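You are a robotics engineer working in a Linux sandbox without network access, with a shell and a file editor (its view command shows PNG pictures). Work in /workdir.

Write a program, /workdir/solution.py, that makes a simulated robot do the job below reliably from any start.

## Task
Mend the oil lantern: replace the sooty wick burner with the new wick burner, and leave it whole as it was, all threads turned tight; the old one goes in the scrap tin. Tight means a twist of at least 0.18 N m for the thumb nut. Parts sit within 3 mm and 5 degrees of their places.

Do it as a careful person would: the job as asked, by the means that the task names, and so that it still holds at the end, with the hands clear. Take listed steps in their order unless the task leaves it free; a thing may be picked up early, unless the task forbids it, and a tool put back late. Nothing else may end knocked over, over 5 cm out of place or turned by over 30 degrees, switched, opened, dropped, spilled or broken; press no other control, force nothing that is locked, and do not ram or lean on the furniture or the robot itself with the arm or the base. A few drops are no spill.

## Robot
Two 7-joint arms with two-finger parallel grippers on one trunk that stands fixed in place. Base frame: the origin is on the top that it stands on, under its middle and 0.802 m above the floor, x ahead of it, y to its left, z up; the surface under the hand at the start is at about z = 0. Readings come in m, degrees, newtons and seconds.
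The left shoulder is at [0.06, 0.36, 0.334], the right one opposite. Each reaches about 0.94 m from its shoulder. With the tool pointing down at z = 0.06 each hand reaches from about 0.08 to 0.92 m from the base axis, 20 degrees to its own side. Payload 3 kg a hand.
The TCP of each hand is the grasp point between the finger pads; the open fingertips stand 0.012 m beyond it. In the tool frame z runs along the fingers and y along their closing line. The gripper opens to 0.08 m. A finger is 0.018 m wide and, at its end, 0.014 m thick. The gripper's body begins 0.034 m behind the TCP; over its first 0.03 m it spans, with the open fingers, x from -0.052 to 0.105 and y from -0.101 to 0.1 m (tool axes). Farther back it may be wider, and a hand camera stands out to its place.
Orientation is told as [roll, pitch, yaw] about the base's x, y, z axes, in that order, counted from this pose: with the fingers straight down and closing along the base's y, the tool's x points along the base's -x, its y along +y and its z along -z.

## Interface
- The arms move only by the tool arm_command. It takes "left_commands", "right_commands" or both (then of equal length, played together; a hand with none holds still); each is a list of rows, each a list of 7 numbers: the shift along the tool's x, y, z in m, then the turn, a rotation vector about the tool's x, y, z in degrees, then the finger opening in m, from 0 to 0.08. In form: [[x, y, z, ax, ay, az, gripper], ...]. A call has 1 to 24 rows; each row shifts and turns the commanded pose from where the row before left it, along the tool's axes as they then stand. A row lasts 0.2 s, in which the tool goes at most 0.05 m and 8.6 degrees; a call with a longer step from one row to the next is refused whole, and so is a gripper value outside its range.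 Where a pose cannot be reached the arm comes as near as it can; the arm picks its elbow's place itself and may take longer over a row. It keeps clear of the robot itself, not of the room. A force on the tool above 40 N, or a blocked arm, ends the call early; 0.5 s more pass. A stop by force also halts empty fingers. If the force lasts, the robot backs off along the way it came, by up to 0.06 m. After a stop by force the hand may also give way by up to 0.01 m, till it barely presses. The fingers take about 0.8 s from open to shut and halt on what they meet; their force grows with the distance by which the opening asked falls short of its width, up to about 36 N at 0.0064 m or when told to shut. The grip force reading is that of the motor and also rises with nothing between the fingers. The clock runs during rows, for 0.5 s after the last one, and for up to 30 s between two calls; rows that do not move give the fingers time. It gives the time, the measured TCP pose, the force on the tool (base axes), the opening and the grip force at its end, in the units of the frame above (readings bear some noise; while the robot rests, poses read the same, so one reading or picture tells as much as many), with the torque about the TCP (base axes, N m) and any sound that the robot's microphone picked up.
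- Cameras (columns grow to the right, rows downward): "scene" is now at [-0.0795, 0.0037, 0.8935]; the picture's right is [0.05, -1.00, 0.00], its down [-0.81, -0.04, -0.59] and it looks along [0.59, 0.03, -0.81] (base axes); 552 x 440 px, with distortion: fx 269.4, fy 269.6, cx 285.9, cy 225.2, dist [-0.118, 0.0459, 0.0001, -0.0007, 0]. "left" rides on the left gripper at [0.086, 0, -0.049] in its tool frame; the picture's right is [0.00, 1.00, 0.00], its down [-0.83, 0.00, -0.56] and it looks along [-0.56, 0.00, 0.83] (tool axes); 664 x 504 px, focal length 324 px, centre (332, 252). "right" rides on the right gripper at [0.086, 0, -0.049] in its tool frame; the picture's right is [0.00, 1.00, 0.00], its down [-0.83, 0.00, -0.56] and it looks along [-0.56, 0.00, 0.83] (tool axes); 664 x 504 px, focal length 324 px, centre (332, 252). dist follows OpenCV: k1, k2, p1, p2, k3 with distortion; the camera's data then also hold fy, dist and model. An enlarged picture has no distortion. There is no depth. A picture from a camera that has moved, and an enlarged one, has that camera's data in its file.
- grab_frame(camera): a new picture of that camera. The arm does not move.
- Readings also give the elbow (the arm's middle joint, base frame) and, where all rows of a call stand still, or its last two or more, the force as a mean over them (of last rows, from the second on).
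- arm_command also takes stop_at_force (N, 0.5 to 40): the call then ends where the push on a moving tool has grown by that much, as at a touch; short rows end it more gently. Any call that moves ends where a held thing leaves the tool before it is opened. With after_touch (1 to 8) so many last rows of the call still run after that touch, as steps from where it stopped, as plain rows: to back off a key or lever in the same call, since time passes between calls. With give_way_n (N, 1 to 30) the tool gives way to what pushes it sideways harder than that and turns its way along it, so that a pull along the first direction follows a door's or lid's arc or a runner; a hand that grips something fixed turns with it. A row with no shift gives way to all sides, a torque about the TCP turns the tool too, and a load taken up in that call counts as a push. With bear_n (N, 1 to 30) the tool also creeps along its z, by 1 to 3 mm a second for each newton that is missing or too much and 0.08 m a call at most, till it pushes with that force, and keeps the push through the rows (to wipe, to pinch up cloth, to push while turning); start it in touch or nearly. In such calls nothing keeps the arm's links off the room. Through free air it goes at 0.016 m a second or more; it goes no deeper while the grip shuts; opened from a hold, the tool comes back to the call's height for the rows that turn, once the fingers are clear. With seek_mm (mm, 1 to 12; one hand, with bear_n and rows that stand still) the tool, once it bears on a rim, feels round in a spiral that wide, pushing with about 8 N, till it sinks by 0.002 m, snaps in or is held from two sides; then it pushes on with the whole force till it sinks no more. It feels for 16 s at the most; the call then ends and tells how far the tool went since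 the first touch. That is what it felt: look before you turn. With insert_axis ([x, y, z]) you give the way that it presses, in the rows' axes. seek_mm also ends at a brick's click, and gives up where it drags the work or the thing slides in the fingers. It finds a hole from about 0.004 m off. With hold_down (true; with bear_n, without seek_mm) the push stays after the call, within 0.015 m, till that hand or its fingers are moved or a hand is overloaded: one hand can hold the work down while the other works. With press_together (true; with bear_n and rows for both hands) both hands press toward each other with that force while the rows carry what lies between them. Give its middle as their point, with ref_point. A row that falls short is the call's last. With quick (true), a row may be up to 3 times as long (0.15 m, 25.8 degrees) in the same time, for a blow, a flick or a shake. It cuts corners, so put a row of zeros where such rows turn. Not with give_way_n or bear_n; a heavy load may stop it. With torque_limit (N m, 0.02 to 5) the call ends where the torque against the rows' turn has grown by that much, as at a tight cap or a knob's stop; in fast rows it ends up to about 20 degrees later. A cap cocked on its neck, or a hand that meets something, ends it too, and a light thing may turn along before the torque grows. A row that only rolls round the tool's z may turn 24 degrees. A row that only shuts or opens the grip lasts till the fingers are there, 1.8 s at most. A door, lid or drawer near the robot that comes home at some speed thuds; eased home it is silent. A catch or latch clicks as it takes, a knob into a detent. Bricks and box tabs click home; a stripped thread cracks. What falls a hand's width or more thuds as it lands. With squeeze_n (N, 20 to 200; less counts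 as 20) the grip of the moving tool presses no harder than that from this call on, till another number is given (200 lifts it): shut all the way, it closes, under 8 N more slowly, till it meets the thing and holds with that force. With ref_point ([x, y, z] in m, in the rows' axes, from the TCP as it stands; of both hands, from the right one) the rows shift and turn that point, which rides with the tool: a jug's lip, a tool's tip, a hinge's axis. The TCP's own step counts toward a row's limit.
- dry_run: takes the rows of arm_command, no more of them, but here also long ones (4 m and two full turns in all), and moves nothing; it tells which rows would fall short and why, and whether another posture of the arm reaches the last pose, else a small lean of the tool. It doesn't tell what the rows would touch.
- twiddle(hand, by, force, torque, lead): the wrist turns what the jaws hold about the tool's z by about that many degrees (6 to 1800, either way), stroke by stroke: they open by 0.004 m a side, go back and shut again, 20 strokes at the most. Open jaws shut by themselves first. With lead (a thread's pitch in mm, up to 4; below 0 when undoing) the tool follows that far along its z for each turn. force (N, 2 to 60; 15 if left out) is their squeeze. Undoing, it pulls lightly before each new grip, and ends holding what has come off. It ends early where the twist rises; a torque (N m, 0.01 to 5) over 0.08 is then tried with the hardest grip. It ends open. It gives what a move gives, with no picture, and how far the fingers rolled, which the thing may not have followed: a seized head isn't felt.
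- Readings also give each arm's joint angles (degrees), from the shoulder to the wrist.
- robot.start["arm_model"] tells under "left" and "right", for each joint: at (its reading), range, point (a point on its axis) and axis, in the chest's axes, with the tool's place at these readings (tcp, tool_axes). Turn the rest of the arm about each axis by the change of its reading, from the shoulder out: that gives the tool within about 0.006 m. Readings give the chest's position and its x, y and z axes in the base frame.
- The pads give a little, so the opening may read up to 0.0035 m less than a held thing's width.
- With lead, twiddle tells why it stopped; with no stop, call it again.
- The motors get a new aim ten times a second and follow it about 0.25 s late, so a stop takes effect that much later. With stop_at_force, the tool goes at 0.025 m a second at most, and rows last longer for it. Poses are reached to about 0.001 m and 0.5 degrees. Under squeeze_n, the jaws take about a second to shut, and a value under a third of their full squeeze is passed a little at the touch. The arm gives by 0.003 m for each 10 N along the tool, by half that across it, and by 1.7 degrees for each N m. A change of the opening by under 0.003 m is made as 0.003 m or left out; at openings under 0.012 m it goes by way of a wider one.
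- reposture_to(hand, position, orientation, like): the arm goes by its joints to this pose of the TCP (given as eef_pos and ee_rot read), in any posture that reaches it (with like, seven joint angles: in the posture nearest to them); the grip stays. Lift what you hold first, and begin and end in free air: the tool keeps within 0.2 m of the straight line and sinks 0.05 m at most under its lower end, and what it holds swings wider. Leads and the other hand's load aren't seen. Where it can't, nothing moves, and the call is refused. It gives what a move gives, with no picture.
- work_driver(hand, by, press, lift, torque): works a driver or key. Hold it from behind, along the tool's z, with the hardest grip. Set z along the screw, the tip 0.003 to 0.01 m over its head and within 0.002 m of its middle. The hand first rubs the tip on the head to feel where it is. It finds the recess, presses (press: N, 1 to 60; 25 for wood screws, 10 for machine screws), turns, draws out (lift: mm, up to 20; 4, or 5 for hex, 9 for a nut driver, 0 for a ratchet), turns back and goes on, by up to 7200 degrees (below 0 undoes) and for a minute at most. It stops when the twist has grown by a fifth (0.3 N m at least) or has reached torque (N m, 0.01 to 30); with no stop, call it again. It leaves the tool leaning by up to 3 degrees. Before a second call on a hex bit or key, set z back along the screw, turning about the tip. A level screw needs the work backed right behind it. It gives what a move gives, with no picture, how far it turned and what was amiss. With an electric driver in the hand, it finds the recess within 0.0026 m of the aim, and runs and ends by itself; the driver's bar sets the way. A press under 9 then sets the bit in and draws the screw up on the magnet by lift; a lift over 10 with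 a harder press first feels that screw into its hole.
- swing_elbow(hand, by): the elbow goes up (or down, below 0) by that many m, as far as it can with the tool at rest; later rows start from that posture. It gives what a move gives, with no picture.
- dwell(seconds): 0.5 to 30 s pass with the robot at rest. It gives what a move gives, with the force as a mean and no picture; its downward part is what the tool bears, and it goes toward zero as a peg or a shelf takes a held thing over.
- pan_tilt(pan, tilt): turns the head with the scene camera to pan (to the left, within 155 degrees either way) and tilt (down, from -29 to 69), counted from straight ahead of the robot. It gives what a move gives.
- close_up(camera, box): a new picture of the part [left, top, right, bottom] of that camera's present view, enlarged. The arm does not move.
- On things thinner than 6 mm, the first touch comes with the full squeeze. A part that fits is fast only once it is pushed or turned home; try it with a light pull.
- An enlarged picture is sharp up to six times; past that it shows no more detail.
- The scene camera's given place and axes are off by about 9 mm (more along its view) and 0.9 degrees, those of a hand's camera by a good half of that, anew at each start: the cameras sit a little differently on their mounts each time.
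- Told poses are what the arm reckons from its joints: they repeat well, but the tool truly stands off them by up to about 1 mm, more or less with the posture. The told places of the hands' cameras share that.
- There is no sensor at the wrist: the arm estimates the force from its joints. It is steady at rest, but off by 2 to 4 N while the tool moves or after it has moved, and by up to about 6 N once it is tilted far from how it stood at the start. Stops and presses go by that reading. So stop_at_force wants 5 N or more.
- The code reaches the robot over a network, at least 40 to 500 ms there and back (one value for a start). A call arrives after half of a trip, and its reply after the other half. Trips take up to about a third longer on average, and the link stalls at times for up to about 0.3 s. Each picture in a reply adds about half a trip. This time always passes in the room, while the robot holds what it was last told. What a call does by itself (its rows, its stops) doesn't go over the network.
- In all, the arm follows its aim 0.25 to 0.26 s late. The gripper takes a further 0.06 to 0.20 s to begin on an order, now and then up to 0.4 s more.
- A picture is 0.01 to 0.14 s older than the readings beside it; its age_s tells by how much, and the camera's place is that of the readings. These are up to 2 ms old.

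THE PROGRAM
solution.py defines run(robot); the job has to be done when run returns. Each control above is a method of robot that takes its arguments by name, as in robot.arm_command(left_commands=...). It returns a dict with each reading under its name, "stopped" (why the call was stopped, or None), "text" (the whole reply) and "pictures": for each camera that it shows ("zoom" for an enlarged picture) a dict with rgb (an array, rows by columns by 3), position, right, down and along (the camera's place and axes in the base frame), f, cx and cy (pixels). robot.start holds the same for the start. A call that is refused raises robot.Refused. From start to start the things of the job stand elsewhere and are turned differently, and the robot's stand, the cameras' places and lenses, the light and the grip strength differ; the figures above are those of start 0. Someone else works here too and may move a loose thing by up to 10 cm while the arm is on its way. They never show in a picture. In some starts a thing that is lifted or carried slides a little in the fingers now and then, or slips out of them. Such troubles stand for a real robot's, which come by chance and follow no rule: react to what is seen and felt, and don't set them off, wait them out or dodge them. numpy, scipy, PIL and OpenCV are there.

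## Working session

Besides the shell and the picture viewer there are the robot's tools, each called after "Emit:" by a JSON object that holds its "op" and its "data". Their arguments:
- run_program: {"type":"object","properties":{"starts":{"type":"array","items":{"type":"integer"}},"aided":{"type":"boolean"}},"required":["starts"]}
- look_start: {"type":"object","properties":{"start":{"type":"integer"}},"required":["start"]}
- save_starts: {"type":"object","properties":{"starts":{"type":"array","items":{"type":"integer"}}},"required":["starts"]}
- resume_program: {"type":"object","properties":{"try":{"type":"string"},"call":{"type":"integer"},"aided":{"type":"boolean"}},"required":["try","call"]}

Start 0 reads:
time_s: 0.0
left_eef_pos: [0.6017, 0.1444, 0.4132]
left_ee_rot: [0.0, 0.0, 0.0]
left_ft_force: [0.0, 0.0, 0.0]
left_wrist_torque: [0.0, 0.0, 0.0]
left_width: 0.0801
left_grip_force: 0.1
left_joint angles: [17.2, 3.8, 4.7, 101.8, -0.3, 74.4, 21.9]
left_elbow: [0.156, 0.323, 0.644]
right_eef_pos: [0.5035, -0.3572, 0.3597]
right_ee_rot: [-0.1, 0.1, 0.2]
right_ft_force: [0.0, 0.0, 0.0]
right_wrist_torque: [0.0, 0.0, 0.0]
right_width: 0.0801
right_grip_force: 0.0
right_joint angles: [-0.7, -19.2, 1.0, 135.0, 0.2, 64.2, 0.0]
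right_elbow: [0.034, -0.3579, 0.6601]
chest position: [-0.0001, -0.0, 0.3339]
chest axes: [[1.0, 0.0, 0.0], [0.0, 1.0, 0.0], [0.0, 0.0, 1.0]]
head pan, tilt: [2.7, 54.0]
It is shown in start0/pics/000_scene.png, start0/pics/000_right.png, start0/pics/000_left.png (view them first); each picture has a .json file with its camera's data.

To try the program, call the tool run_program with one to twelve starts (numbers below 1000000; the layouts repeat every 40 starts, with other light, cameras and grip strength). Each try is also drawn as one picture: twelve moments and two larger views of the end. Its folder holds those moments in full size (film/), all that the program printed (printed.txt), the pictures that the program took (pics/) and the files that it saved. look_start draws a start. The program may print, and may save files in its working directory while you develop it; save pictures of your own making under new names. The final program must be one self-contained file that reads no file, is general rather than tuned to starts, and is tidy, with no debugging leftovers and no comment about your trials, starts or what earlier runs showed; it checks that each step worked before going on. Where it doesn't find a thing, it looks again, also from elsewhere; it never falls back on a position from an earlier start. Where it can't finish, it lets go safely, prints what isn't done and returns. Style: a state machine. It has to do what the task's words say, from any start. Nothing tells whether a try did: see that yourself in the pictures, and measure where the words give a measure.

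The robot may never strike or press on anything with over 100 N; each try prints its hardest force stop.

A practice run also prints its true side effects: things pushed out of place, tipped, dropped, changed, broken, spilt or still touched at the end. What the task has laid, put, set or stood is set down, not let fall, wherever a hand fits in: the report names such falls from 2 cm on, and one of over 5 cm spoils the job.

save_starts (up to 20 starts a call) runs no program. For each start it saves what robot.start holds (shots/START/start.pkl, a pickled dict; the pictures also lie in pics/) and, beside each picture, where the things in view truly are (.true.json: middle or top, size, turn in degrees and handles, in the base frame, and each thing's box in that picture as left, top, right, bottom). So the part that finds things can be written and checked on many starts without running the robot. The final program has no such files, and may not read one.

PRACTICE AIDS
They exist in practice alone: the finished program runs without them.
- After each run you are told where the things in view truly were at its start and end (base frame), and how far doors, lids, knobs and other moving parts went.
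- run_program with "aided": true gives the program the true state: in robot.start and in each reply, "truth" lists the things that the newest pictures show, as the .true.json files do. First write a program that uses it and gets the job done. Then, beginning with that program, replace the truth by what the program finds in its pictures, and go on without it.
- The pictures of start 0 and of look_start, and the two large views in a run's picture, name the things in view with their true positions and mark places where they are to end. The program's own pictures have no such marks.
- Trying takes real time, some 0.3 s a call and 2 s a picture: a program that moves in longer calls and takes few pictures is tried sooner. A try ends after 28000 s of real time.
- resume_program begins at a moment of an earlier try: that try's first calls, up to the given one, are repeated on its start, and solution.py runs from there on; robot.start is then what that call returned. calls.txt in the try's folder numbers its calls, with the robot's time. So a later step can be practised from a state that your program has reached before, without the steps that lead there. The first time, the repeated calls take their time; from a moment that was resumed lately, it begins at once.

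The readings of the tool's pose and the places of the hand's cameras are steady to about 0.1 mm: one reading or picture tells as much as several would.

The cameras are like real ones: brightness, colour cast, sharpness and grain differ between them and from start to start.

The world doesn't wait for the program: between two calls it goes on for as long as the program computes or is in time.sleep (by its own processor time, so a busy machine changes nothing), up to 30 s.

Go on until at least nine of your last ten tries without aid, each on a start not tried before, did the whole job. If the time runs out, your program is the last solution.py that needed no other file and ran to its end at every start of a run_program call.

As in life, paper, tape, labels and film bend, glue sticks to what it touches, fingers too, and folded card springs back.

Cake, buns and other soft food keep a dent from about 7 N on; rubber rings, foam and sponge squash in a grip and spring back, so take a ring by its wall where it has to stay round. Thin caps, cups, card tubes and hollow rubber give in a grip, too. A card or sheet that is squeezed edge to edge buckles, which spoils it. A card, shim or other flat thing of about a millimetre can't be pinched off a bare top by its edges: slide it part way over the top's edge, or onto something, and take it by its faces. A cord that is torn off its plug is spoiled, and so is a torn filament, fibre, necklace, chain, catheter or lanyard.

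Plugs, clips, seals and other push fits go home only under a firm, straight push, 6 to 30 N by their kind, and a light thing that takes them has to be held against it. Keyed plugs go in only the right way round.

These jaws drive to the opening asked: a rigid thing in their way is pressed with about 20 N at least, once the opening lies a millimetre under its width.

```bash
cd /workdir; ls -laR . | head -60; cat start0/pics/*.json; nproc; free -g; python3 -c "import cv2, scipy, numpy; print(cv2.__version__, scipy.__version__, numpy.__version__)"; pip list 2>/dev/null
```

```text
.:
total 16
drwxr-xr-x  4 agent agent 4096 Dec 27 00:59 .
drwxr-xr-x 22 root  root  4096 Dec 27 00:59 ..
drwxr-xr-x  2 agent agent 4096 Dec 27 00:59 pics
drwxr-xr-x  3 agent agent 4096 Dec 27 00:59 start0

./pics:
total 8
drwxr-xr-x 2 agent agent 4096 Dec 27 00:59 .
drwxr-xr-x 4 agent agent 4096 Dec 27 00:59 ..

./start0:
total 12
drwxr-xr-x 3 agent agent 4096 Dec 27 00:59 .
drwxr-xr-x 4 agent agent 4096 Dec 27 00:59 ..
drwxr-xr-x 2 agent agent 4096 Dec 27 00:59 pics

./start0/pics:
total 1292
drwxr-xr-x 2 agent agent   4096 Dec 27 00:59 .
drwxr-xr-x 3 agent agent   4096 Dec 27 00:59 ..
-rw-r--r-- 1 agent agent    193 Jan  1  1970 000_left.json
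-rw-r--r-- 1 agent agent 516466 Jan  1  1970 000_left.png
-rw-r--r-- 1 agent agent    197 Jan  1  1970 000_right.json
-rw-r--r-- 1 agent agent 422974 Jan  1  1970 000_right.png
-rw-r--r-- 1 agent agent    275 Jan  1  1970 000_scene.json
-rw-r--r-- 1 agent agent 353734 Jan  1  1970 000_scene.png
{"position": [0.5155, 0.1454, 0.4623], "right": [0.0001, 1.0, -0.001], "down": [0.8271, 0.0005, 0.562], "along": [0.562, -0.0009, -0.8271], "f": 323.6, "cx": 332.0, "cy": 252.0, "age_s": 0.033}{"position": [0.4167, -0.3583, 0.4095], "right": [-0.0034, 1.0, -0.0038], "down": [0.8275, 0.005, 0.5615], "along": [0.5615, -0.0012, -0.8275], "f": 323.6, "cx": 332.0, "cy": 252.0, "age_s": 0.041}{"position": [-0.0795, 0.0037, 0.8935], "right": [0.047, -0.9989, 0.0], "down": [-0.8083, -0.0381, -0.5876], "along": [0.5869, 0.0276, -0.8092], "f": 269.4, "cx": 285.9, "cy": 225.2, "fy": 269.6, "dist": [-0.118, 0.0459, 0.0001, -0.0007, 0], "model": "radial", "age_s": 0.05}2
               total        used        free      shared  buff/cache   available
Mem:               3           0           3           0           0           3
Swap:              0           0           0
4.12.0 1.16.1 2.3.5
```

View /workdir/start0/pics/000_scene.png

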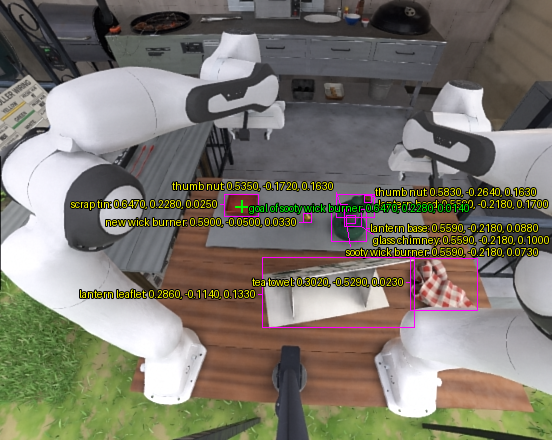

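View /workdir/start0/pics/000_right.png

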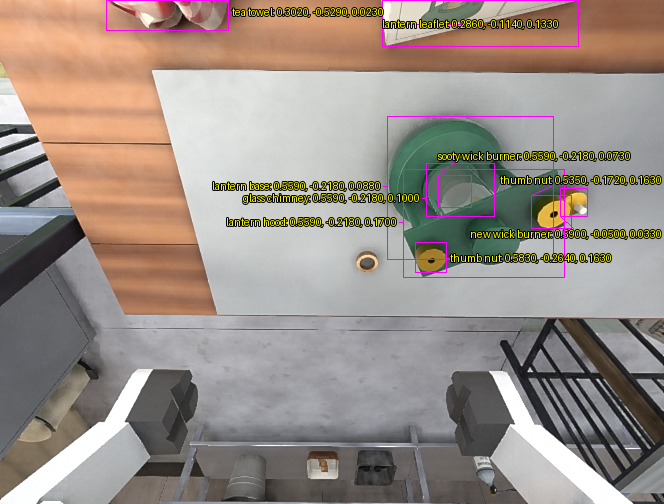

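View /workdir/start0/pics/000_left.png

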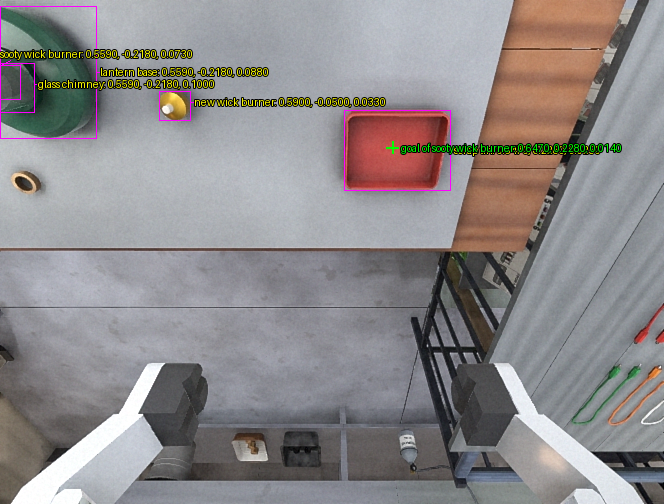

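Emit:
{"op": "save_starts", "data": {"starts": [0,1,2,3,4,5,6,7,8,9,10,11,12,13,14,15,16,17,18,19]}}

```text
shots/0: start.pkl, pics/000_scene.true.json, pics/000_right.true.json, pics/000_left.true.json
shots/1: start.pkl, pics/000_scene.true.json, pics/000_right.true.json, pics/000_left.true.json
shots/2: start.pkl, pics/000_scene.true.json, pics/000_right.true.json, pics/000_left.true.json
shots/3: start.pkl, pics/000_scene.true.json, pics/000_right.true.json, pics/000_left.true.json
shots/4: start.pkl, pics/000_scene.true.json, pics/000_right.true.json, pics/000_left.true.json
shots/5: start.pkl, pics/000_scene.true.json, pics/000_right.true.json, pics/000_left.true.json
shots/6: start.pkl, pics/000_scene.true.json, pics/000_right.true.json, pics/000_left.true.json
shots/7: start.pkl, pics/000_scene.true.json, pics/000_right.true.json, pics/000_left.true.json
shots/8: start.pkl, pics/000_scene.true.json, pics/000_right.true.json, pics/000_left.true.json
shots/9: start.pkl, pics/000_scene.true.json, pics/000_right.true.json, pics/000_left.true.json
shots/10: start.pkl, pics/000_scene.true.json, pics/000_right.true.json, pics/000_left.true.json
shots/11: start.pkl, pics/000_scene.true.json, pics/000_right.true.json, pics/000_left.true.json
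shots/12: start.pkl, pics/000_scene.true.json, pics/000_right.true.json, pics/000_left.true.json
shots/13: start.pkl, pics/000_scene.true.json, pics/000_right.true.json, pics/000_left.true.json
shots/14: start.pkl, pics/000_scene.true.json, pics/000_right.true.json, pics/000_left.true.json
shots/15: start.pkl, pics/000_scene.true.json, pics/000_right.true.json, pics/000_left.true.json
shots/16: start.pkl, pics/000_scene.true.json, pics/000_right.true.json, pics/000_left.true.json
shots/17: start.pkl, pics/000_scene.true.json, pics/000_right.true.json, pics/000_left.true.json
shots/18: start.pkl, pics/000_scene.true.json, pics/000_right.true.json, pics/000_left.true.json
shots/19: start.pkl, pics/000_scene.true.json, pics/000_right.true.json, pics/000_left.true.json
```

Emit:
{"op": "look_start", "data": {"start": 1}}

```text
time_s: 0.0
left_eef_pos: [0.5725, 0.1027, 0.3266]
left_ee_rot: [0.0, 0.0, 0.0]
left_ft_force: [0.0, 0.0, 0.0]
left_wrist_torque: [0.0, 0.0, 0.0]
left_width: 0.08
left_grip_force: 0.0
left_joint angles: [23.3, 4.7, 3.4, 113.5, -0.3, 61.8, 26.9]
left_elbow: [0.157, 0.313, 0.6419]
right_eef_pos: [0.5298, -0.2895, 0.3637]
right_ee_rot: [0.0, 0.0, 0.0]
right_ft_force: [0.0, 0.0, 0.0]
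right_wrist_torque: [0.0, 0.0, 0.0]
right_width: 0.08
right_grip_force: 0.0
right_joint angles: [4.0, -13.8, 4.2, 129.1, 1.1, 64.6, 7.6]
right_elbow: [0.0641, -0.3538, 0.661]
chest position: [0.0002, -0.0001, 0.334]
chest axes: [[1.0, 0.0, 0.0], [0.0, 1.0, 0.0], [0.0, 0.0, 1.0]]
head pan, tilt: [-10.6, 44.6]
pictures: runs/002_start1/pics/000_scene.png, runs/002_start1/pics/000_right.png, runs/002_start1/pics/000_left.png
```

```bash
cd /workdir; ls shots/0 shots/0/pics; cat shots/0/pics/000_scene.true.json; echo; python3 -c "
import pickle
s=pickle.load(open('shots/0/start.pkl','rb'))
for k,v in s.items():
    if k=='pictures':
        for c,p in v.items(): print(c,{a:(b.shape if a=='rgb' else b) for a,b in p.items()})
    else: print(k,v)
"
```

```text
shots/0:
pics
start.pkl

shots/0/pics:
000_left.json
000_left.png
000_left.true.json
000_right.json
000_right.png
000_right.true.json
000_scene.json
000_scene.png
000_scene.true.json
{"time_s": 0.0, "things": [{"name": "lantern base", "centre": [0.559, -0.218, 0.088], "size": [0.136, 0.136, 0.156], "yaw": 117.0, "tilt": 0, "foot_top_z": [0.01, 0.166], "box": [331, 209, 366, 241]}, {"name": "new wick burner", "centre": [0.59, -0.05, 0.033], "size": [0.032, 0.032, 0.046], "yaw": -142.0, "tilt": 0, "foot_top_z": [0.01, 0.056], "box": [303, 213, 311, 222]}, {"name": "glass chimney", "centre": [0.559, -0.218, 0.1], "size": [0.056, 0.054, 0.1], "yaw": 117.0, "tilt": 0, "foot_top_z": [0.05, 0.15], "box": [344, 210, 361, 226]}, {"name": "lantern hood", "centre": [0.559, -0.218, 0.17], "size": [0.132, 0.058, 0.038], "yaw": 117.0, "tilt": 0, "foot_top_z": [0.151, 0.189], "box": [336, 194, 374, 217]}, {"name": "thumb nut", "centre": [0.583, -0.264, 0.163], "size": [0.026, 0.024, 0.015], "yaw": 117.0, "tilt": 0, "foot_top_z": [0.155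, 0.17], "box": [364, 195, 371, 202]}, {"name": "thumb nut", "centre": [0.535, -0.172, 0.163], "size": [0.026, 0.024, 0.015], "yaw": 117.0, "tilt": 0, "foot_top_z": [0.155, 0.17], "box": [340, 204, 347, 212]}, {"name": "sooty wick burner", "centre": [0.559, -0.218, 0.073], "size": [0.032, 0.032, 0.046], "yaw": 117.0, "tilt": 0, "foot_top_z": [0.05, 0.096], "box": [346, 215, 355, 223]}, {"name": "scrap tin", "top": [0.647, 0.228, 0.014], "size": [0.124, 0.094], "yaw": 90.0}, {"name": "scrap tin", "centre": [0.647, 0.228, 0.025], "size": [0.13, 0.1, 0.03], "yaw": 90.0, "tilt": 0, "foot_top_z": [0.01, 0.04], "box": [224, 194, 258, 216]}, {"name": "lantern leaflet", "centre": [0.286, -0.114, 0.133], "size": [0.42, 0.193, 0.265], "yaw": 102.0, "tilt": 0, "foot_top_z": [0.0, 0.265], "box": [262, 257, 414, 327]}, {"name": "tea towel", "centre": [0.302, -0.529, 0.023], "corners": [[0.346, -0.436, 0.004], [0.205, -0.51, 0.032], [0.174, -0.684, 0.008], [0.412, -0.536, 0.014]], "top_z": 0.071, "own_corners": [[0.409, -0.539, 0.003], [0.346, -0.436, 0.004], [0.346, -0.5, 0.061], [0.174, -0.684, 0.008]], "lies_open": 0.23, "box": [410, 258, 477, 310]}]}
stopped None
text time_s: 0.0
left_eef_pos: [0.6017, 0.1444, 0.4132]
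left_ee_rot: [0.0, 0.0, 0.0]
left_ft_force: [0.0, 0.0, 0.0]
left_wrist_torque: [0.0, 0.0, 0.0]
left_width: 0.0801
left_grip_force: 0.1
left_joint angles: [17.2, 3.8, 4.7, 101.8, -0.3, 74.4, 21.9]
left_elbow: [0.156, 0.323, 0.644]
right_eef_pos: [0.5035, -0.3572, 0.3597]
right_ee_rot: [-0.1, 0.1, 0.2]
right_ft_force: [0.0, 0.0, 0.0]
right_wrist_torque: [0.0, 0.0, 0.0]
right_width: 0.0801
right_grip_force: 0.0
right_joint angles: [-0.7, -19.2, 1.0, 135.0, 0.2, 64.2, 0.0]
right_elbow: [0.034, -0.3579, 0.6601]
chest position: [-0.0001, -0.0, 0.3339]
chest axes: [[1.0, 0.0, 0.0], [0.0, 1.0, 0.0], [0.0, 0.0, 1.0]]
head pan, tilt: [2.7, 54.0]
time_s 0.0
left_eef_pos [0.6017, 0.1444, 0.4132]
left_ee_rot [0.0, 0.0, 0.0]
left_ft_force [0.0, 0.0, 0.0]
left_wrist_torque [0.0, 0.0, 0.0]
left_width 0.0801
left_grip_force 0.1
left_joint angles [17.2, 3.8, 4.7, 101.8, -0.3, 74.4, 21.9]
left_elbow [0.156, 0.323, 0.644]
right_eef_pos [0.5035, -0.3572, 0.3597]
right_ee_rot [-0.1, 0.1, 0.2]
right_ft_force [0.0, 0.0, 0.0]
right_wrist_torque [0.0, 0.0, 0.0]
right_width 0.0801
right_grip_force 0.0
right_joint angles [-0.7, -19.2, 1.0, 135.0, 0.2, 64.2, 0.0]
right_elbow [0.034, -0.3579, 0.6601]
chest position [-0.0001, -0.0, 0.3339]
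chest axes [[1.0, 0.0, 0.0], [0.0, 1.0, 0.0], [0.0, 0.0, 1.0]]
head pan, tilt [2.7, 54.0]
scene {'position': array([-0.0795,  0.0037,  0.8935]), 'right': array([ 0.047 , -0.9989,  0.    ]), 'down': array([-0.8083, -0.0381, -0.5876]), 'along': array([ 0.5869,  0.0276, -0.8092]), 'f': 269.4, 'cx': 285.9, 'cy': 225.2, 'fy': 269.6, 'dist': array([-1.18e-01,  4.59e-02,  1.00e-04, -7.00e-04,  0.00e+00]), 'model': 'radial', 'age_s': 0.05, 'rgb': (440, 552, 3)}
right {'position': array([ 0.4167, -0.3583,  0.4095]), 'right': array([-0.0034,  1.    , -0.0038]), 'down': array([0.8275, 0.005 , 0.5615]), 'along': array([ 0.5615, -0.0012, -0.8275]), 'f': 323.6, 'cx': 332.0, 'cy': 252.0, 'age_s': 0.041, 'rgb': (504, 664, 3)}
left {'position': array([0.5155, 0.1454, 0.4623]), 'right': array([ 1.e-04,  1.e+00, -1.e-03]), 'down': array([8.271e-01, 5.000e-04, 5.620e-01]), 'along': array([ 0.562 , -0.0009, -0.8271]), 'f': 323.6, 'cx': 332.0, 'cy': 252.0, 'age_s': 0.033, 'rgb': (504, 664, 3)}
arm_model {'left': {'at': [17.16, 3.78, 4.7, 101.8, -0.32, 74.44, 21.9], 'range': [[-164.0, 164.0], [-99.0, 99.0], [-164.0, 164.0], [6.0, 174.0], [-164.0, 164.0], [-33.0, 179.0], [-209.0, 119.0]], 'point': [[0.06, 0.36, 0.0], [0.06, 0.36, 0.0], [0.0799, 0.3539, 0.3153], [0.1563, 0.3232, 0.3099], [0.5201, 0.1772, 0.2864], [0.5201, 0.1772, 0.2864], [0.6017, 0.1443, 0.1794]], 'axis': [[0.0, 0.0, -1.0], [0.295, 0.9555, 0.0], [-0.0629, 0.0194, -0.9978], [0.3722, 0.9281, -0.0054], [-0.8936, 0.3599, 0.2683], [0.3736, 0.9276, 0.0], [0.0001, -0.0001, 1.0]], 'slides': [False, False, False, False, False, False, False], 'tcp': [0.6017, 0.1443, 0.0794], 'tool_axes': [[-1.0, 0.0007, 0.0001], [0.0007, 1.0, 0.0001], [-0.0001, 0.0001, -1.0]]}, 'right': {'at': [-0.71, -19.18, 1.02, 134.98, 0.21, 64.25, 0.01], 'range': [[-164.0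, 164.0], [-99.0, 99.0], [-164.0, 164.0], [6.0, 174.0], [-164.0, 164.0], [-33.0, 179.0], [-209.0, 119.0]], 'point': [[0.06, -0.36, 0.0], [0.06, -0.36, 0.0], [-0.0438, -0.3587, 0.2985], [0.0341, -0.3582, 0.3256], [0.4157, -0.3571, 0.2327], [0.4157, -0.3571, 0.2327], [0.5036, -0.3571, 0.1256]], 'axis': [[0.0, 0.0, 1.0], [0.0123, 0.9999, 0.0], [-0.3286, 0.0041, 0.9445], [-0.0044, 1.0, -0.0058], [0.9003, 0.0015, -0.4353], [-0.0028, 1.0, -0.0025], [-0.0009, -0.0025, -1.0]], 'slides': [False, False, False, False, False, False, False], 'tcp': [0.5035, -0.3573, 0.0256], 'tool_axes': [[-1.0, -0.0026, 0.0009], [-0.0026, 1.0, -0.0025], [-0.0009, -0.0025, -1.0]]}}
```

View /workdir/runs/002_start1/pics/000_scene.png

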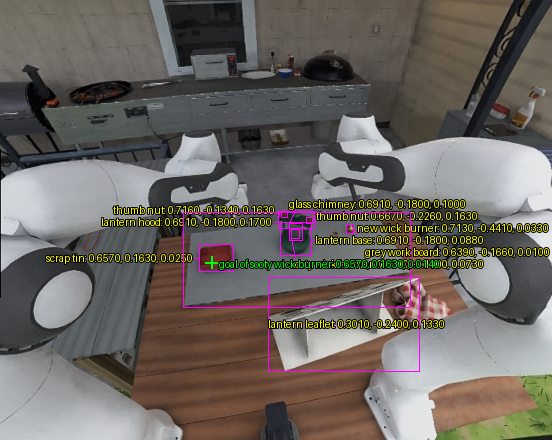

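Emit:
{"op": "save_starts", "data": {"starts": [20,21,22,23,24,25,26,27,28,29,30,31,32,33,34,35,36,37,38,39]}}

```text
shots/20: start.pkl, pics/000_scene.true.json, pics/000_right.true.json, pics/000_left.true.json
shots/21: start.pkl, pics/000_scene.true.json, pics/000_right.true.json, pics/000_left.true.json
shots/22: start.pkl, pics/000_scene.true.json, pics/000_right.true.json, pics/000_left.true.json
shots/23: start.pkl, pics/000_scene.true.json, pics/000_right.true.json, pics/000_left.true.json
shots/24: start.pkl, pics/000_scene.true.json, pics/000_right.true.json, pics/000_left.true.json
shots/25: start.pkl, pics/000_scene.true.json, pics/000_right.true.json, pics/000_left.true.json
shots/26: start.pkl, pics/000_scene.true.json, pics/000_right.true.json, pics/000_left.true.json
shots/27: start.pkl, pics/000_scene.true.json, pics/000_right.true.json, pics/000_left.true.json
shots/28: start.pkl, pics/000_scene.true.json, pics/000_right.true.json, pics/000_left.true.json
shots/29: start.pkl, pics/000_scene.true.json, pics/000_right.true.json, pics/000_left.true.json
shots/30: start.pkl, pics/000_scene.true.json, pics/000_right.true.json, pics/000_left.true.json
shots/31: start.pkl, pics/000_scene.true.json, pics/000_right.true.json, pics/000_left.true.json
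shots/32: start.pkl, pics/000_scene.true.json, pics/000_right.true.json, pics/000_left.true.json
shots/33: start.pkl, pics/000_scene.true.json, pics/000_right.true.json, pics/000_left.true.json
shots/34: start.pkl, pics/000_scene.true.json, pics/000_right.true.json, pics/000_left.true.json
shots/35: start.pkl, pics/000_scene.true.json, pics/000_right.true.json, pics/000_left.true.json
shots/36: start.pkl, pics/000_scene.true.json, pics/000_right.true.json, pics/000_left.true.json
shots/37: start.pkl, pics/000_scene.true.json, pics/000_right.true.json, pics/000_left.true.json
shots/38: start.pkl, pics/000_scene.true.json, pics/000_right.true.json, pics/000_left.true.json
shots/39: start.pkl, pics/000_scene.true.json, pics/000_right.true.json, pics/000_left.true.json
```

```bash
cd /workdir; cat > summ.py <<'E'
import json,pickle,glob,numpy as np
for s in range(40):
    T={}
    for c in ['scene','left','right']:
        for t in json.load(open(f'shots/{s}/pics/000_{c}.true.json'))['things']:
            if 'centre' in t:
                T.setdefault((t['name'],tuple(t['centre'])),t)
    st=pickle.load(open(f'shots/{s}/start.pkl','rb'))
    print('---',s,st['left_eef_pos'],st['right_eef_pos'],st['head pan, tilt'],st['chest position'])
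    for (n,c),t in sorted(T.items()):
        if n in('glass chimney','sooty wick burner','thumb nut','lantern hood') and s>2: continue
        print('   ',n,c,t.get('size'),t.get('yaw'),t.get('foot_top_z'))
E
python3 summ.py
```

```text
--- 0 [0.6017, 0.1444, 0.4132] [0.5035, -0.3572, 0.3597] [2.7, 54.0] [-0.0001, -0.0, 0.3339]
    glass chimney (0.559, -0.218, 0.1) [0.056, 0.054, 0.1] 117.0 [0.05, 0.15]
    lantern base (0.559, -0.218, 0.088) [0.136, 0.136, 0.156] 117.0 [0.01, 0.166]
    lantern hood (0.559, -0.218, 0.17) [0.132, 0.058, 0.038] 117.0 [0.151, 0.189]
    lantern leaflet (0.286, -0.114, 0.133) [0.42, 0.193, 0.265] 102.0 [0.0, 0.265]
    new wick burner (0.59, -0.05, 0.033) [0.032, 0.032, 0.046] -142.0 [0.01, 0.056]
    scrap tin (0.647, 0.228, 0.025) [0.13, 0.1, 0.03] 90.0 [0.01, 0.04]
    sooty wick burner (0.559, -0.218, 0.073) [0.032, 0.032, 0.046] 117.0 [0.05, 0.096]
    tea towel (0.302, -0.529, 0.023) None None None
    thumb nut (0.535, -0.172, 0.163) [0.026, 0.024, 0.015] 117.0 [0.155, 0.17]
    thumb nut (0.583, -0.264, 0.163) [0.026, 0.024, 0.015] 117.0 [0.155, 0.17]
--- 1 [0.5725, 0.1027, 0.3266] [0.5298, -0.2895, 0.3637] [-10.6, 44.6] [0.0002, -0.0001, 0.334]
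    glass chimney (0.691, -0.18, 0.1) [0.056, 0.054, 0.1] 62.0 [0.05, 0.15]
    grey work board (0.639, -0.166, 0.01) [0.9, 0.37, 0.02] 89.0 [0.0, 0.02]
    lantern base (0.691, -0.18, 0.088) [0.136, 0.136, 0.156] 62.0 [0.01, 0.166]
    lantern hood (0.691, -0.18, 0.17) [0.132, 0.058, 0.038] 62.0 [0.151, 0.19]
    lantern leaflet (0.301, -0.24, 0.133) [0.42, 0.193, 0.265] 98.0 [0.0, 0.265]
    new wick burner (0.713, -0.441, 0.033) [0.032, 0.032, 0.046] 78.0 [0.01, 0.056]
    scrap tin (0.657, 0.163, 0.025) [0.13, 0.1, 0.03] 89.0 [0.01, 0.04]
    sooty wick burner (0.691, -0.18, 0.073) [0.032, 0.032, 0.046] 62.0 [0.05, 0.096]
    thumb nut (0.667, -0.226, 0.163) [0.026, 0.024, 0.015] 62.0 [0.155, 0.17]
    thumb nut (0.716, -0.134, 0.163) [0.026, 0.024, 0.015] 62.0 [0.155, 0.17]
--- 2 [0.5777, 0.1347, 0.3646] [0.4506, -0.2742, 0.3714] [1.1, 48.6] [0.0001, -0.0, 0.334]
    glass chimney (0.734, -0.133, 0.1) [0.056, 0.054, 0.1] 72.0 [0.05, 0.15]
    grey work board (0.64, -0.12, 0.01) [0.9, 0.37, 0.02] 90.0 [0.0, 0.02]
    lantern base (0.734, -0.133, 0.088) [0.136, 0.136, 0.156] 72.0 [0.01, 0.166]
    lantern hood (0.734, -0.133, 0.17) [0.132, 0.058, 0.038] 72.0 [0.151, 0.19]
    lantern leaflet (0.334, -0.122, 0.133) [0.42, 0.193, 0.265] 88.0 [0.0, 0.265]
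    new wick burner (0.595, -0.326, 0.033) [0.032, 0.032, 0.046] 41.0 [0.01, 0.056]
    scrap tin (0.655, 0.21, 0.025) [0.13, 0.1, 0.03] 90.0 [0.01, 0.04]
    sooty wick burner (0.734, -0.133, 0.073) [0.032, 0.032, 0.046] 72.0 [0.05, 0.096]
    thumb nut (0.718, -0.182, 0.163) [0.026, 0.024, 0.015] 72.0 [0.155, 0.17]
    thumb nut (0.75, -0.083, 0.163) [0.026, 0.024, 0.015] 72.0 [0.155, 0.17]
--- 3 [0.5186, 0.1829, 0.3418] [0.5206, -0.271, 0.373] [-3.3, 48.2] [0.0001, 0.0, 0.3339]
    grey work board (0.635, -0.119, 0.01) [0.9, 0.37, 0.02] 91.0 [0.0, 0.02]
    lantern base (0.676, -0.103, 0.088) [0.136, 0.136, 0.156] 74.0 [0.01, 0.166]
    lantern leaflet (0.299, -0.169, 0.133) [0.42, 0.193, 0.265] 92.0 [0.0, 0.265]
    new wick burner (0.756, -0.332, 0.033) [0.032, 0.032, 0.046] 176.0 [0.01, 0.056]
    scrap tin (0.647, 0.211, 0.025) [0.13, 0.1, 0.03] 91.0 [0.01, 0.04]
--- 4 [0.5466, 0.2105, 0.3729] [0.5608, -0.3085, 0.4324] [-2.8, 51.7] [0.0001, 0.0002, 0.334]
    grey work board (0.583, -0.17, 0.01) [0.9, 0.37, 0.02] 90.0 [0.0, 0.02]
    lantern base (0.553, -0.078, 0.088) [0.136, 0.136, 0.156] 109.0 [0.01, 0.166]
    new wick burner (0.712, -0.188, 0.033) [0.032, 0.032, 0.046] 153.0 [0.01, 0.056]
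    scrap tin (0.597, 0.16, 0.025) [0.13, 0.1, 0.03] 90.0 [0.01, 0.04]
--- 5 [0.6224, 0.2116, 0.3541] [0.5372, -0.2901, 0.3454] [-10.5, 52.1] [0.0, 0.0, 0.3339]
    grey work board (0.59, -0.152, 0.01) [0.9, 0.37, 0.02] 90.0 [0.0, 0.02]
    lantern base (0.559, -0.052, 0.088) [0.136, 0.136, 0.156] 107.0 [0.01, 0.166]
    lantern leaflet (0.269, -0.105, 0.133) [0.42, 0.193, 0.265] 87.0 [0.0, 0.265]
    new wick burner (0.639, -0.433, 0.033) [0.032, 0.032, 0.046] -135.0 [0.01, 0.056]
    scrap tin (0.607, 0.178, 0.025) [0.13, 0.1, 0.03] 90.0 [0.01, 0.04]
--- 6 [0.5994, 0.2723, 0.3879] [0.5633, -0.3142, 0.3645] [6.9, 51.6] [-0.0002, 0.0, 0.334]
    grey work board (0.585, -0.101, 0.01) [0.9, 0.37, 0.02] 90.0 [0.0, 0.02]
    lantern base (0.647, -0.085, 0.088) [0.136, 0.136, 0.156] 82.0 [0.01, 0.166]
    new wick burner (0.505, -0.101, 0.033) [0.032, 0.032, 0.046] 61.0 [0.01, 0.056]
    scrap tin (0.6, 0.229, 0.025) [0.13, 0.1, 0.03] 90.0 [0.01, 0.04]
--- 7 [0.5711, 0.1509, 0.3612] [0.5816, -0.2477, 0.3525] [-3.9, 48.5] [-0.0, -0.0001, 0.3339]
    grey work board (0.64, -0.12, 0.01) [0.9, 0.37, 0.02] 90.0 [0.0, 0.02]
    lantern base (0.627, -0.085, 0.088) [0.136, 0.136, 0.156] 48.0 [0.01, 0.166]
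    lantern leaflet (0.298, -0.086, 0.133) [0.42, 0.193, 0.265] 78.0 [0.0, 0.265]
    new wick burner (0.733, -0.407, 0.033) [0.032, 0.032, 0.046] 168.0 [0.01, 0.056]
    scrap tin (0.655, 0.21, 0.025) [0.13, 0.1, 0.03] 90.0 [0.01, 0.04]
--- 8 [0.604, 0.1999, 0.3615] [0.4667, -0.2164, 0.3581] [-7.2, 51.6] [0.0, 0.0002, 0.3342]
    grey work board (0.631, -0.171, 0.01) [0.9, 0.37, 0.02] 90.0 [0.0, 0.02]
    lantern base (0.588, -0.051, 0.088) [0.136, 0.136, 0.156] 82.0 [0.01, 0.166]
    lantern leaflet (0.281, -0.119, 0.133) [0.42, 0.193, 0.265] 99.0 [0.0, 0.265]
    new wick burner (0.684, -0.234, 0.033) [0.032, 0.032, 0.046] -71.0 [0.01, 0.056]
    scrap tin (0.647, 0.159, 0.025) [0.13, 0.1, 0.03] 90.0 [0.01, 0.04]
--- 9 [0.4809, 0.0653, 0.4222] [0.4904, -0.4075, 0.4101] [-4.9, 47.4] [0.0, -0.0002, 0.3339]
    lantern base (0.701, -0.233, 0.088) [0.136, 0.136, 0.156] 60.0 [0.01, 0.166]
    lantern leaflet (0.323, -0.164, 0.133) [0.42, 0.193, 0.265] 87.0 [0.0, 0.265]
    new wick burner (0.657, -0.05, 0.033) [0.032, 0.032, 0.046] -124.0 [0.01, 0.056]
--- 10 [0.6012, 0.2403, 0.393] [0.5635, -0.2677, 0.4095] [-6.9, 51.8] [-0.0, -0.0, 0.334]
    grey work board (0.641, -0.135, 0.01) [0.9, 0.37, 0.02] 90.0 [0.0, 0.02]
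    lantern base (0.581, -0.033, 0.088) [0.136, 0.136, 0.156] 104.0 [0.01, 0.166]
    lantern leaflet (0.32, -0.11, 0.133) [0.42, 0.193, 0.265] 86.0 [0.0, 0.265]
    new wick burner (0.587, -0.3, 0.033) [0.032, 0.032, 0.046] -140.0 [0.01, 0.056]
    scrap tin (0.657, 0.195, 0.025) [0.13, 0.1, 0.03] 90.0 [0.01, 0.04]
--- 11 [0.5771, 0.0962, 0.3314] [0.5481, -0.3311, 0.3597] [-8.6, 53.9] [-0.0, 0.0001, 0.3339]
    grey work board (0.584, -0.191, 0.01) [0.9, 0.37, 0.02] 90.0 [0.0, 0.02]
    lantern base (0.506, -0.118, 0.088) [0.136, 0.136, 0.156] 116.0 [0.01, 0.166]
    lantern leaflet (0.246, -0.088, 0.133) [0.42, 0.193, 0.265] 89.0 [0.0, 0.265]
    new wick burner (0.71, -0.464, 0.033) [0.032, 0.032, 0.046] 72.0 [0.01, 0.056]
    scrap tin (0.598, 0.139, 0.025) [0.13, 0.1, 0.03] 90.0 [0.01, 0.04]
--- 12 [0.5275, 0.1801, 0.3723] [0.5326, -0.2346, 0.3323] [-14.6, 41.4] [0.0001, 0.0, 0.3339]
    grey work board (0.636, -0.145, 0.01) [0.9, 0.37, 0.02] 91.0 [0.0, 0.02]
    lantern base (0.734, -0.117, 0.088) [0.136, 0.136, 0.156] 89.0 [0.01, 0.166]
    lantern leaflet (0.293, -0.19, 0.133) [0.42, 0.193, 0.265] 100.0 [0.0, 0.265]
    new wick burner (0.65, -0.375, 0.033) [0.032, 0.032, 0.046] -84.0 [0.01, 0.056]
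    scrap tin (0.647, 0.185, 0.025) [0.13, 0.1, 0.03] 91.0 [0.01, 0.04]
--- 13 [0.5685, 0.2332, 0.3629] [0.558, -0.279, 0.4085] [1.3, 44.8] [-0.0001, 0.0001, 0.334]
    grey work board (0.592, -0.154, 0.01) [0.9, 0.37, 0.02] 90.0 [0.0, 0.02]
    lantern base (0.575, -0.103, 0.088) [0.136, 0.136, 0.156] 113.0 [0.01, 0.166]
    lantern leaflet (0.274, -0.144, 0.133) [0.42, 0.193, 0.265] 84.0 [0.0, 0.265]
    new wick burner (0.68, -0.431, 0.033) [0.032, 0.032, 0.046] 169.0 [0.01, 0.056]
    scrap tin (0.608, 0.176, 0.025) [0.13, 0.1, 0.03] 90.0 [0.01, 0.04]
--- 14 [0.6557, 0.2108, 0.4028] [0.6232, -0.29, 0.3273] [-5.8, 47.2] [-0.0, 0.0001, 0.334]
    grey work board (0.634, -0.107, 0.01) [0.9, 0.37, 0.02] 91.0 [0.0, 0.02]
    lantern base (0.681, -0.138, 0.088) [0.136, 0.136, 0.156] 59.0 [0.01, 0.166]
    lantern leaflet (0.298, -0.127, 0.133) [0.42, 0.193, 0.265] 98.0 [0.0, 0.265]
    new wick burner (0.594, -0.309, 0.033) [0.032, 0.032, 0.046] 66.0 [0.01, 0.056]
    scrap tin (0.646, 0.223, 0.025) [0.13, 0.1, 0.03] 91.0 [0.01, 0.04]
--- 15 [0.5086, 0.1402, 0.4259] [0.5758, -0.3653, 0.3325] [-4.3, 50.5] [0.0, -0.0001, 0.334]
    grey work board (0.637, -0.163, 0.01) [0.9, 0.37, 0.02] 90.0 [0.0, 0.02]
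    lantern base (0.561, -0.101, 0.088) [0.136, 0.136, 0.156] 100.0 [0.01, 0.166]
    lantern leaflet (0.304, -0.06, 0.133) [0.42, 0.193, 0.265] 93.0 [0.0, 0.265]
    new wick burner (0.766, -0.219, 0.033) [0.032, 0.032, 0.046] -172.0 [0.01, 0.056]
    scrap tin (0.651, 0.167, 0.025) [0.13, 0.1, 0.03] 90.0 [0.01, 0.04]
    tea towel (0.302, -0.529, 0.023) None None None
--- 16 [0.5648, 0.0285, 0.4003] [0.4432, -0.3124, 0.3688] [-9.0, 47.9] [0.0, -0.0002, 0.334]
    grey work board (0.633, -0.176, 0.01) [0.9, 0.37, 0.02] 89.0 [0.0, 0.02]
    lantern base (0.726, -0.222, 0.088) [0.136, 0.136, 0.156] 61.0 [0.01, 0.166]
    lantern leaflet (0.32, -0.242, 0.133) [0.42, 0.193, 0.265] 92.0 [0.0, 0.265]
    new wick burner (0.613, -0.361, 0.033) [0.032, 0.032, 0.046] -116.0 [0.01, 0.056]
    scrap tin (0.6, -0.034, 0.025) [0.13, 0.1, 0.03] 24.0 [0.01, 0.04]
--- 17 [0.4996, 0.1947, 0.4222] [0.6496, -0.2184, 0.3909] [4.1, 51.0] [-0.0001, 0.0001, 0.3339]
    grey work board (0.581, -0.1, 0.01) [0.9, 0.37, 0.02] 89.0 [0.0, 0.02]
    lantern base (0.592, -0.049, 0.088) [0.136, 0.136, 0.156] 59.0 [0.01, 0.166]
    new wick burner (0.592, -0.282, 0.033) [0.032, 0.032, 0.046] 27.0 [0.01, 0.056]
    scrap tin (0.599, 0.23, 0.025) [0.13, 0.1, 0.03] 89.0 [0.01, 0.04]
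--- 18 [0.6596, 0.2065, 0.4194] [0.4764, -0.2518, 0.4269] [-15.0, 56.9] [0.0001, 0.0001, 0.3341]
    grey work board (0.584, -0.168, 0.01) [0.9, 0.37, 0.02] 91.0 [0.0, 0.02]
    lantern base (0.6, -0.04, 0.088) [0.136, 0.136, 0.156] 97.0 [0.01, 0.166]
    lantern leaflet (0.261, -0.172, 0.133) [0.42, 0.193, 0.265] 86.0 [0.0, 0.265]
    new wick burner (0.631, -0.43, 0.033) [0.032, 0.032, 0.046] -162.0 [0.01, 0.056]
    scrap tin (0.594, 0.162, 0.025) [0.13, 0.1, 0.03] 91.0 [0.01, 0.04]
--- 19 [0.5744, 0.1476, 0.3269] [0.516, -0.3714, 0.3538] [-5.7, 48.4] [-0.0, 0.0, 0.334]
    grey work board (0.584, -0.139, 0.01) [0.9, 0.37, 0.02] 91.0 [0.0, 0.02]
    lantern base (0.686, -0.18, 0.088) [0.136, 0.136, 0.156] 127.0 [0.01, 0.166]
    lantern leaflet (0.25, -0.131, 0.133) [0.42, 0.193, 0.265] 97.0 [0.0, 0.265]
    new wick burner (0.51, -0.067, 0.033) [0.032, 0.032, 0.046] 135.0 [0.01, 0.056]
    scrap tin (0.594, 0.191, 0.025) [0.13, 0.1, 0.03] 91.0 [0.01, 0.04]
--- 20 [0.6719, 0.1501, 0.3497] [0.4584, -0.2773, 0.402] [-4.0, 49.1] [-0.0, -0.0001, 0.3342]
    grey work board (0.64, -0.172, 0.01) [0.9, 0.37, 0.02] 90.0 [0.0, 0.02]
    lantern base (0.621, -0.141, 0.088) [0.136, 0.136, 0.156] 83.0 [0.01, 0.166]
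    lantern leaflet (0.314, -0.137, 0.133) [0.42, 0.193, 0.265] 87.0 [0.0, 0.265]
    new wick burner (0.746, -0.181, 0.033) [0.032, 0.032, 0.046] -141.0 [0.01, 0.056]
    scrap tin (0.656, 0.158, 0.025) [0.13, 0.1, 0.03] 90.0 [0.01, 0.04]
--- 21 [0.6505, 0.2212, 0.3905] [0.5903, -0.2977, 0.3372] [-4.4, 51.7] [0.0002, -0.0, 0.334]
    grey work board (0.588, -0.148, 0.01) [0.9, 0.37, 0.02] 91.0 [0.0, 0.02]
    lantern base (0.571, -0.088, 0.088) [0.136, 0.136, 0.156] 63.0 [0.01, 0.166]
    new wick burner (0.555, -0.344, 0.033) [0.032, 0.032, 0.046] 34.0 [0.01, 0.056]
    scrap tin (0.599, 0.182, 0.025) [0.13, 0.1, 0.03] 91.0 [0.01, 0.04]
--- 22 [0.5533, 0.1425, 0.3321] [0.6029, -0.2209, 0.36] [2.6, 50.2] [-0.0001, 0.0001, 0.3342]
    grey work board (0.633, -0.107, 0.01) [0.9, 0.37, 0.02] 90.0 [0.0, 0.02]
    lantern base (0.601, -0.071, 0.088) [0.136, 0.136, 0.156] 122.0 [0.01, 0.166]
    lantern leaflet (0.296, -0.174, 0.133) [0.42, 0.193, 0.265] 92.0 [0.0, 0.265]
    new wick burner (0.685, -0.211, 0.033) [0.032, 0.032, 0.046] -5.0 [0.01, 0.056]
    scrap tin (0.648, 0.223, 0.025) [0.13, 0.1, 0.03] 90.0 [0.01, 0.04]
--- 23 [0.4997, 0.2435, 0.4169] [0.5815, -0.2594, 0.3903] [-9.7, 43.8] [0.0002, -0.0001, 0.334]
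    grey work board (0.631, -0.131, 0.01) [0.9, 0.37, 0.02] 90.0 [0.0, 0.02]
    lantern base (0.576, -0.031, 0.088) [0.136, 0.136, 0.156] 91.0 [0.01, 0.166]
    lantern leaflet (0.292, -0.189, 0.133) [0.42, 0.193, 0.265] 80.0 [0.0, 0.265]
    new wick burner (0.751, -0.352, 0.033) [0.032, 0.032, 0.046] 56.0 [0.01, 0.056]
    scrap tin (0.645, 0.199, 0.025) [0.13, 0.1, 0.03] 90.0 [0.01, 0.04]
--- 24 [0.5885, 0.1425, 0.3723] [0.467, -0.396, 0.3933] [3.5, 41.7] [-0.0, 0.0001, 0.3339]
    lantern base (0.735, -0.226, 0.088) [0.136, 0.136, 0.156] 56.0 [0.01, 0.166]
    lantern leaflet (0.31, -0.171, 0.133) [0.42, 0.193, 0.265] 95.0 [0.0, 0.265]
    new wick burner (0.575, -0.33, 0.033) [0.032, 0.032, 0.046] 126.0 [0.01, 0.056]
    scrap tin (0.654, 0.143, 0.025) [0.13, 0.1, 0.03] 90.0 [0.01, 0.04]
    tea towel (0.302, -0.579, 0.023) None None None
--- 25 [0.4793, 0.075, 0.4059] [0.5898, -0.3329, 0.3267] [0.4, 46.5] [0.0002, -0.0001, 0.3341]
    grey work board (0.628, -0.102, 0.01) [0.9, 0.37, 0.02] 90.0 [0.0, 0.02]
    lantern base (0.73, -0.161, 0.088) [0.136, 0.136, 0.156] 61.0 [0.01, 0.166]
    lantern leaflet (0.314, -0.171, 0.133) [0.42, 0.193, 0.265] 86.0 [0.0, 0.265]
    new wick burner (0.606, -0.161, 0.033) [0.032, 0.032, 0.046] 168.0 [0.01, 0.056]
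    scrap tin (0.642, 0.228, 0.025) [0.13, 0.1, 0.03] 90.0 [0.01, 0.04]
--- 26 [0.5208, 0.0586, 0.3735] [0.5446, -0.3358, 0.3724] [0.0, 55.3] [0.0, 0.0001, 0.3339]
    grey work board (0.584, -0.16, 0.01) [0.9, 0.37, 0.02] 91.0 [0.0, 0.02]
    lantern base (0.505, -0.155, 0.088) [0.136, 0.136, 0.156] 34.0 [0.01, 0.166]
    lantern leaflet (0.263, -0.202, 0.133) [0.42, 0.193, 0.265] 84.0 [0.0, 0.265]
    new wick burner (0.718, -0.321, 0.033) [0.032, 0.032, 0.046] -168.0 [0.01, 0.056]
    scrap tin (0.596, 0.171, 0.025) [0.13, 0.1, 0.03] 91.0 [0.01, 0.04]
--- 27 [0.5378, 0.1367, 0.3303] [0.4421, -0.2681, 0.3424] [-11.7, 53.1] [0.0003, -0.0, 0.3338]
    grey work board (0.581, -0.162, 0.01) [0.9, 0.37, 0.02] 90.0 [0.0, 0.02]
    lantern base (0.537, -0.085, 0.088) [0.136, 0.136, 0.156] 50.0 [0.01, 0.166]
    lantern leaflet (0.27, -0.117, 0.133) [0.42, 0.193, 0.265] 90.0 [0.0, 0.265]
    new wick burner (0.642, -0.42, 0.033) [0.032, 0.032, 0.046] 125.0 [0.01, 0.056]
    scrap tin (0.593, 0.168, 0.025) [0.13, 0.1, 0.03] 90.0 [0.01, 0.04]
--- 28 [0.5362, 0.2108, 0.4032] [0.5369, -0.3624, 0.4038] [-11.4, 56.8] [0.0, -0.0002, 0.334]
    grey work board (0.59, -0.17, 0.01) [0.9, 0.37, 0.02] 90.0 [0.0, 0.02]
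    lantern base (0.58, -0.097, 0.088) [0.136, 0.136, 0.156] 144.0 [0.01, 0.166]
    new wick burner (0.693, -0.448, 0.033) [0.032, 0.032, 0.046] -143.0 [0.01, 0.056]
    scrap tin (0.605, 0.16, 0.025) [0.13, 0.1, 0.03] 90.0 [0.01, 0.04]
--- 29 [0.6208, 0.1658, 0.3405] [0.4737, -0.2759, 0.3925] [9.5, 39.1] [-0.0001, -0.0, 0.334]
    grey work board (0.639, -0.148, 0.01) [0.9, 0.37, 0.02] 90.0 [0.0, 0.02]
    lantern base (0.645, -0.071, 0.088) [0.136, 0.136, 0.156] 135.0 [0.01, 0.166]
    lantern leaflet (0.29, -0.107, 0.133) [0.42, 0.193, 0.265] 98.0 [0.0, 0.265]
    new wick burner (0.659, -0.303, 0.033) [0.032, 0.032, 0.046] -180.0 [0.01, 0.056]
    scrap tin (0.652, 0.182, 0.025) [0.13, 0.1, 0.03] 90.0 [0.01, 0.04]
--- 30 [0.5087, 0.1846, 0.4063] [0.5139, -0.2536, 0.4161] [-2.4, 47.2] [-0.0001, 0.0001, 0.3338]
    lantern base (0.7, -0.098, 0.088) [0.136, 0.136, 0.156] 54.0 [0.01, 0.166]
    lantern leaflet (0.286, -0.091, 0.133) [0.42, 0.193, 0.265] 97.0 [0.0, 0.265]
    new wick burner (0.713, -0.38, 0.033) [0.032, 0.032, 0.046] 47.0 [0.01, 0.056]
    scrap tin (0.654, 0.221, 0.025) [0.13, 0.1, 0.03] 90.0 [0.01, 0.04]
--- 31 [0.6244, 0.202, 0.4302] [0.4848, -0.2495, 0.4298] [-4.7, 51.7] [0.0002, 0.0, 0.334]
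    lantern base (0.558, -0.14, 0.088) [0.136, 0.136, 0.156] 96.0 [0.01, 0.166]
    lantern leaflet (0.322, -0.08, 0.133) [0.42, 0.193, 0.265] 94.0 [0.0, 0.265]
    new wick burner (0.73, -0.318, 0.033) [0.032, 0.032, 0.046] 71.0 [0.01, 0.056]
    scrap tin (0.659, 0.183, 0.025) [0.13, 0.1, 0.03] 90.0 [0.01, 0.04]
--- 32 [0.6633, 0.1887, 0.4228] [0.586, -0.2299, 0.3399] [-2.0, 53.4] [0.0001, -0.0, 0.334]
    grey work board (0.591, -0.161, 0.01) [0.9, 0.37, 0.02] 90.0 [0.0, 0.02]
    lantern base (0.517, -0.059, 0.088) [0.136, 0.136, 0.156] 66.0 [0.01, 0.166]
    lantern leaflet (0.25, -0.13, 0.133) [0.42, 0.193, 0.265] 93.0 [0.0, 0.265]
    new wick burner (0.7, -0.322, 0.033) [0.032, 0.032, 0.046] -170.0 [0.01, 0.056]
    scrap tin (0.604, 0.169, 0.025) [0.13, 0.1, 0.03] 90.0 [0.01, 0.04]
--- 33 [0.5461, 0.236, 0.3761] [0.485, -0.2744, 0.3343] [-13.1, 43.0] [0.0, -0.0001, 0.334]
    grey work board (0.637, -0.137, 0.01) [0.9, 0.37, 0.02] 91.0 [0.0, 0.02]
    lantern base (0.588, -0.058, 0.088) [0.136, 0.136, 0.156] 114.0 [0.01, 0.166]
    lantern leaflet (0.291, -0.101, 0.133) [0.42, 0.193, 0.265] 97.0 [0.0, 0.265]
    new wick burner (0.675, -0.228, 0.033) [0.032, 0.032, 0.046] 34.0 [0.01, 0.056]
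    scrap tin (0.648, 0.193, 0.025) [0.13, 0.1, 0.03] 91.0 [0.01, 0.04]
    tea towel (0.302, -0.529, 0.023) None None None
--- 34 [0.4891, 0.1826, 0.3982] [0.6023, -0.347, 0.4088] [-8.9, 48.2] [-0.0001, -0.0001, 0.3339]
    lantern base (0.668, -0.091, 0.088) [0.136, 0.136, 0.156] 129.0 [0.01, 0.166]
    new wick burner (0.687, -0.384, 0.033) [0.032, 0.032, 0.046] 95.0 [0.01, 0.056]
    scrap tin (0.655, 0.207, 0.025) [0.13, 0.1, 0.03] 89.0 [0.01, 0.04]
--- 35 [0.4801, 0.0693, 0.4332] [0.5102, -0.3867, 0.3568] [0.7, 49.2] [-0.0, -0.0001, 0.334]
    lantern base (0.629, -0.167, 0.088) [0.136, 0.136, 0.156] 36.0 [0.01, 0.166]
    lantern leaflet (0.331, -0.033, 0.133) [0.42, 0.193, 0.265] 89.0 [0.0, 0.265]
    new wick burner (0.783, -0.239, 0.033) [0.032, 0.032, 0.046] -150.0 [0.01, 0.056]
    tea towel (0.302, -0.529, 0.023) None None None
--- 36 [0.5926, 0.1709, 0.39] [0.507, -0.3055, 0.3878] [-3.7, 51.5] [0.0001, -0.0001, 0.334]
    grey work board (0.588, -0.162, 0.01) [0.9, 0.37, 0.02] 90.0 [0.0, 0.02]
    lantern base (0.566, -0.079, 0.088) [0.136, 0.136, 0.156] 111.0 [0.01, 0.166]
    lantern leaflet (0.275, -0.104, 0.133) [0.42, 0.193, 0.265] 92.0 [0.0, 0.265]
    new wick burner (0.705, -0.384, 0.033) [0.032, 0.032, 0.046] -111.0 [0.01, 0.056]
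    scrap tin (0.603, 0.168, 0.025) [0.13, 0.1, 0.03] 90.0 [0.01, 0.04]
--- 37 [0.6282, 0.3018, 0.3306] [0.6428, -0.2496, 0.408] [5.2, 48.9] [0.0, -0.0002, 0.3339]
    grey work board (0.635, -0.15, 0.01) [0.9, 0.37, 0.02] 91.0 [0.0, 0.02]
    lantern base (0.685, -0.07, 0.088) [0.136, 0.136, 0.156] 35.0 [0.01, 0.166]
    new wick burner (0.78, -0.395, 0.033) [0.032, 0.032, 0.046] -120.0 [0.01, 0.056]
    scrap tin (0.644, 0.18, 0.025) [0.13, 0.1, 0.03] 91.0 [0.01, 0.04]
--- 38 [0.5016, 0.1603, 0.3417] [0.6435, -0.2277, 0.4202] [6.2, 50.4] [-0.0002, -0.0, 0.3339]
    grey work board (0.639, -0.104, 0.01) [0.9, 0.37, 0.02] 91.0 [0.0, 0.02]
    lantern base (0.63, -0.039, 0.088) [0.136, 0.136, 0.156] 133.0 [0.01, 0.166]
    new wick burner (0.777, -0.262, 0.033) [0.032, 0.032, 0.046] -111.0 [0.01, 0.056]
    scrap tin (0.65, 0.226, 0.025) [0.13, 0.1, 0.03] 91.0 [0.01, 0.04]
--- 39 [0.6289, 0.1794, 0.3437] [0.4906, -0.2233, 0.3533] [-1.2, 46.7] [-0.0, -0.0001, 0.334]
    grey work board (0.638, -0.148, 0.01) [0.9, 0.37, 0.02] 90.0 [0.0, 0.02]
    lantern base (0.71, -0.132, 0.088) [0.136, 0.136, 0.156] 81.0 [0.01, 0.166]
    lantern leaflet (0.311, -0.084, 0.133) [0.42, 0.193, 0.265] 90.0 [0.0, 0.265]
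    new wick burner (0.581, -0.143, 0.033) [0.032, 0.032, 0.046] -165.0 [0.01, 0.056]
    scrap tin (0.655, 0.182, 0.025) [0.13, 0.1, 0.03] 90.0 [0.01, 0.04]
```

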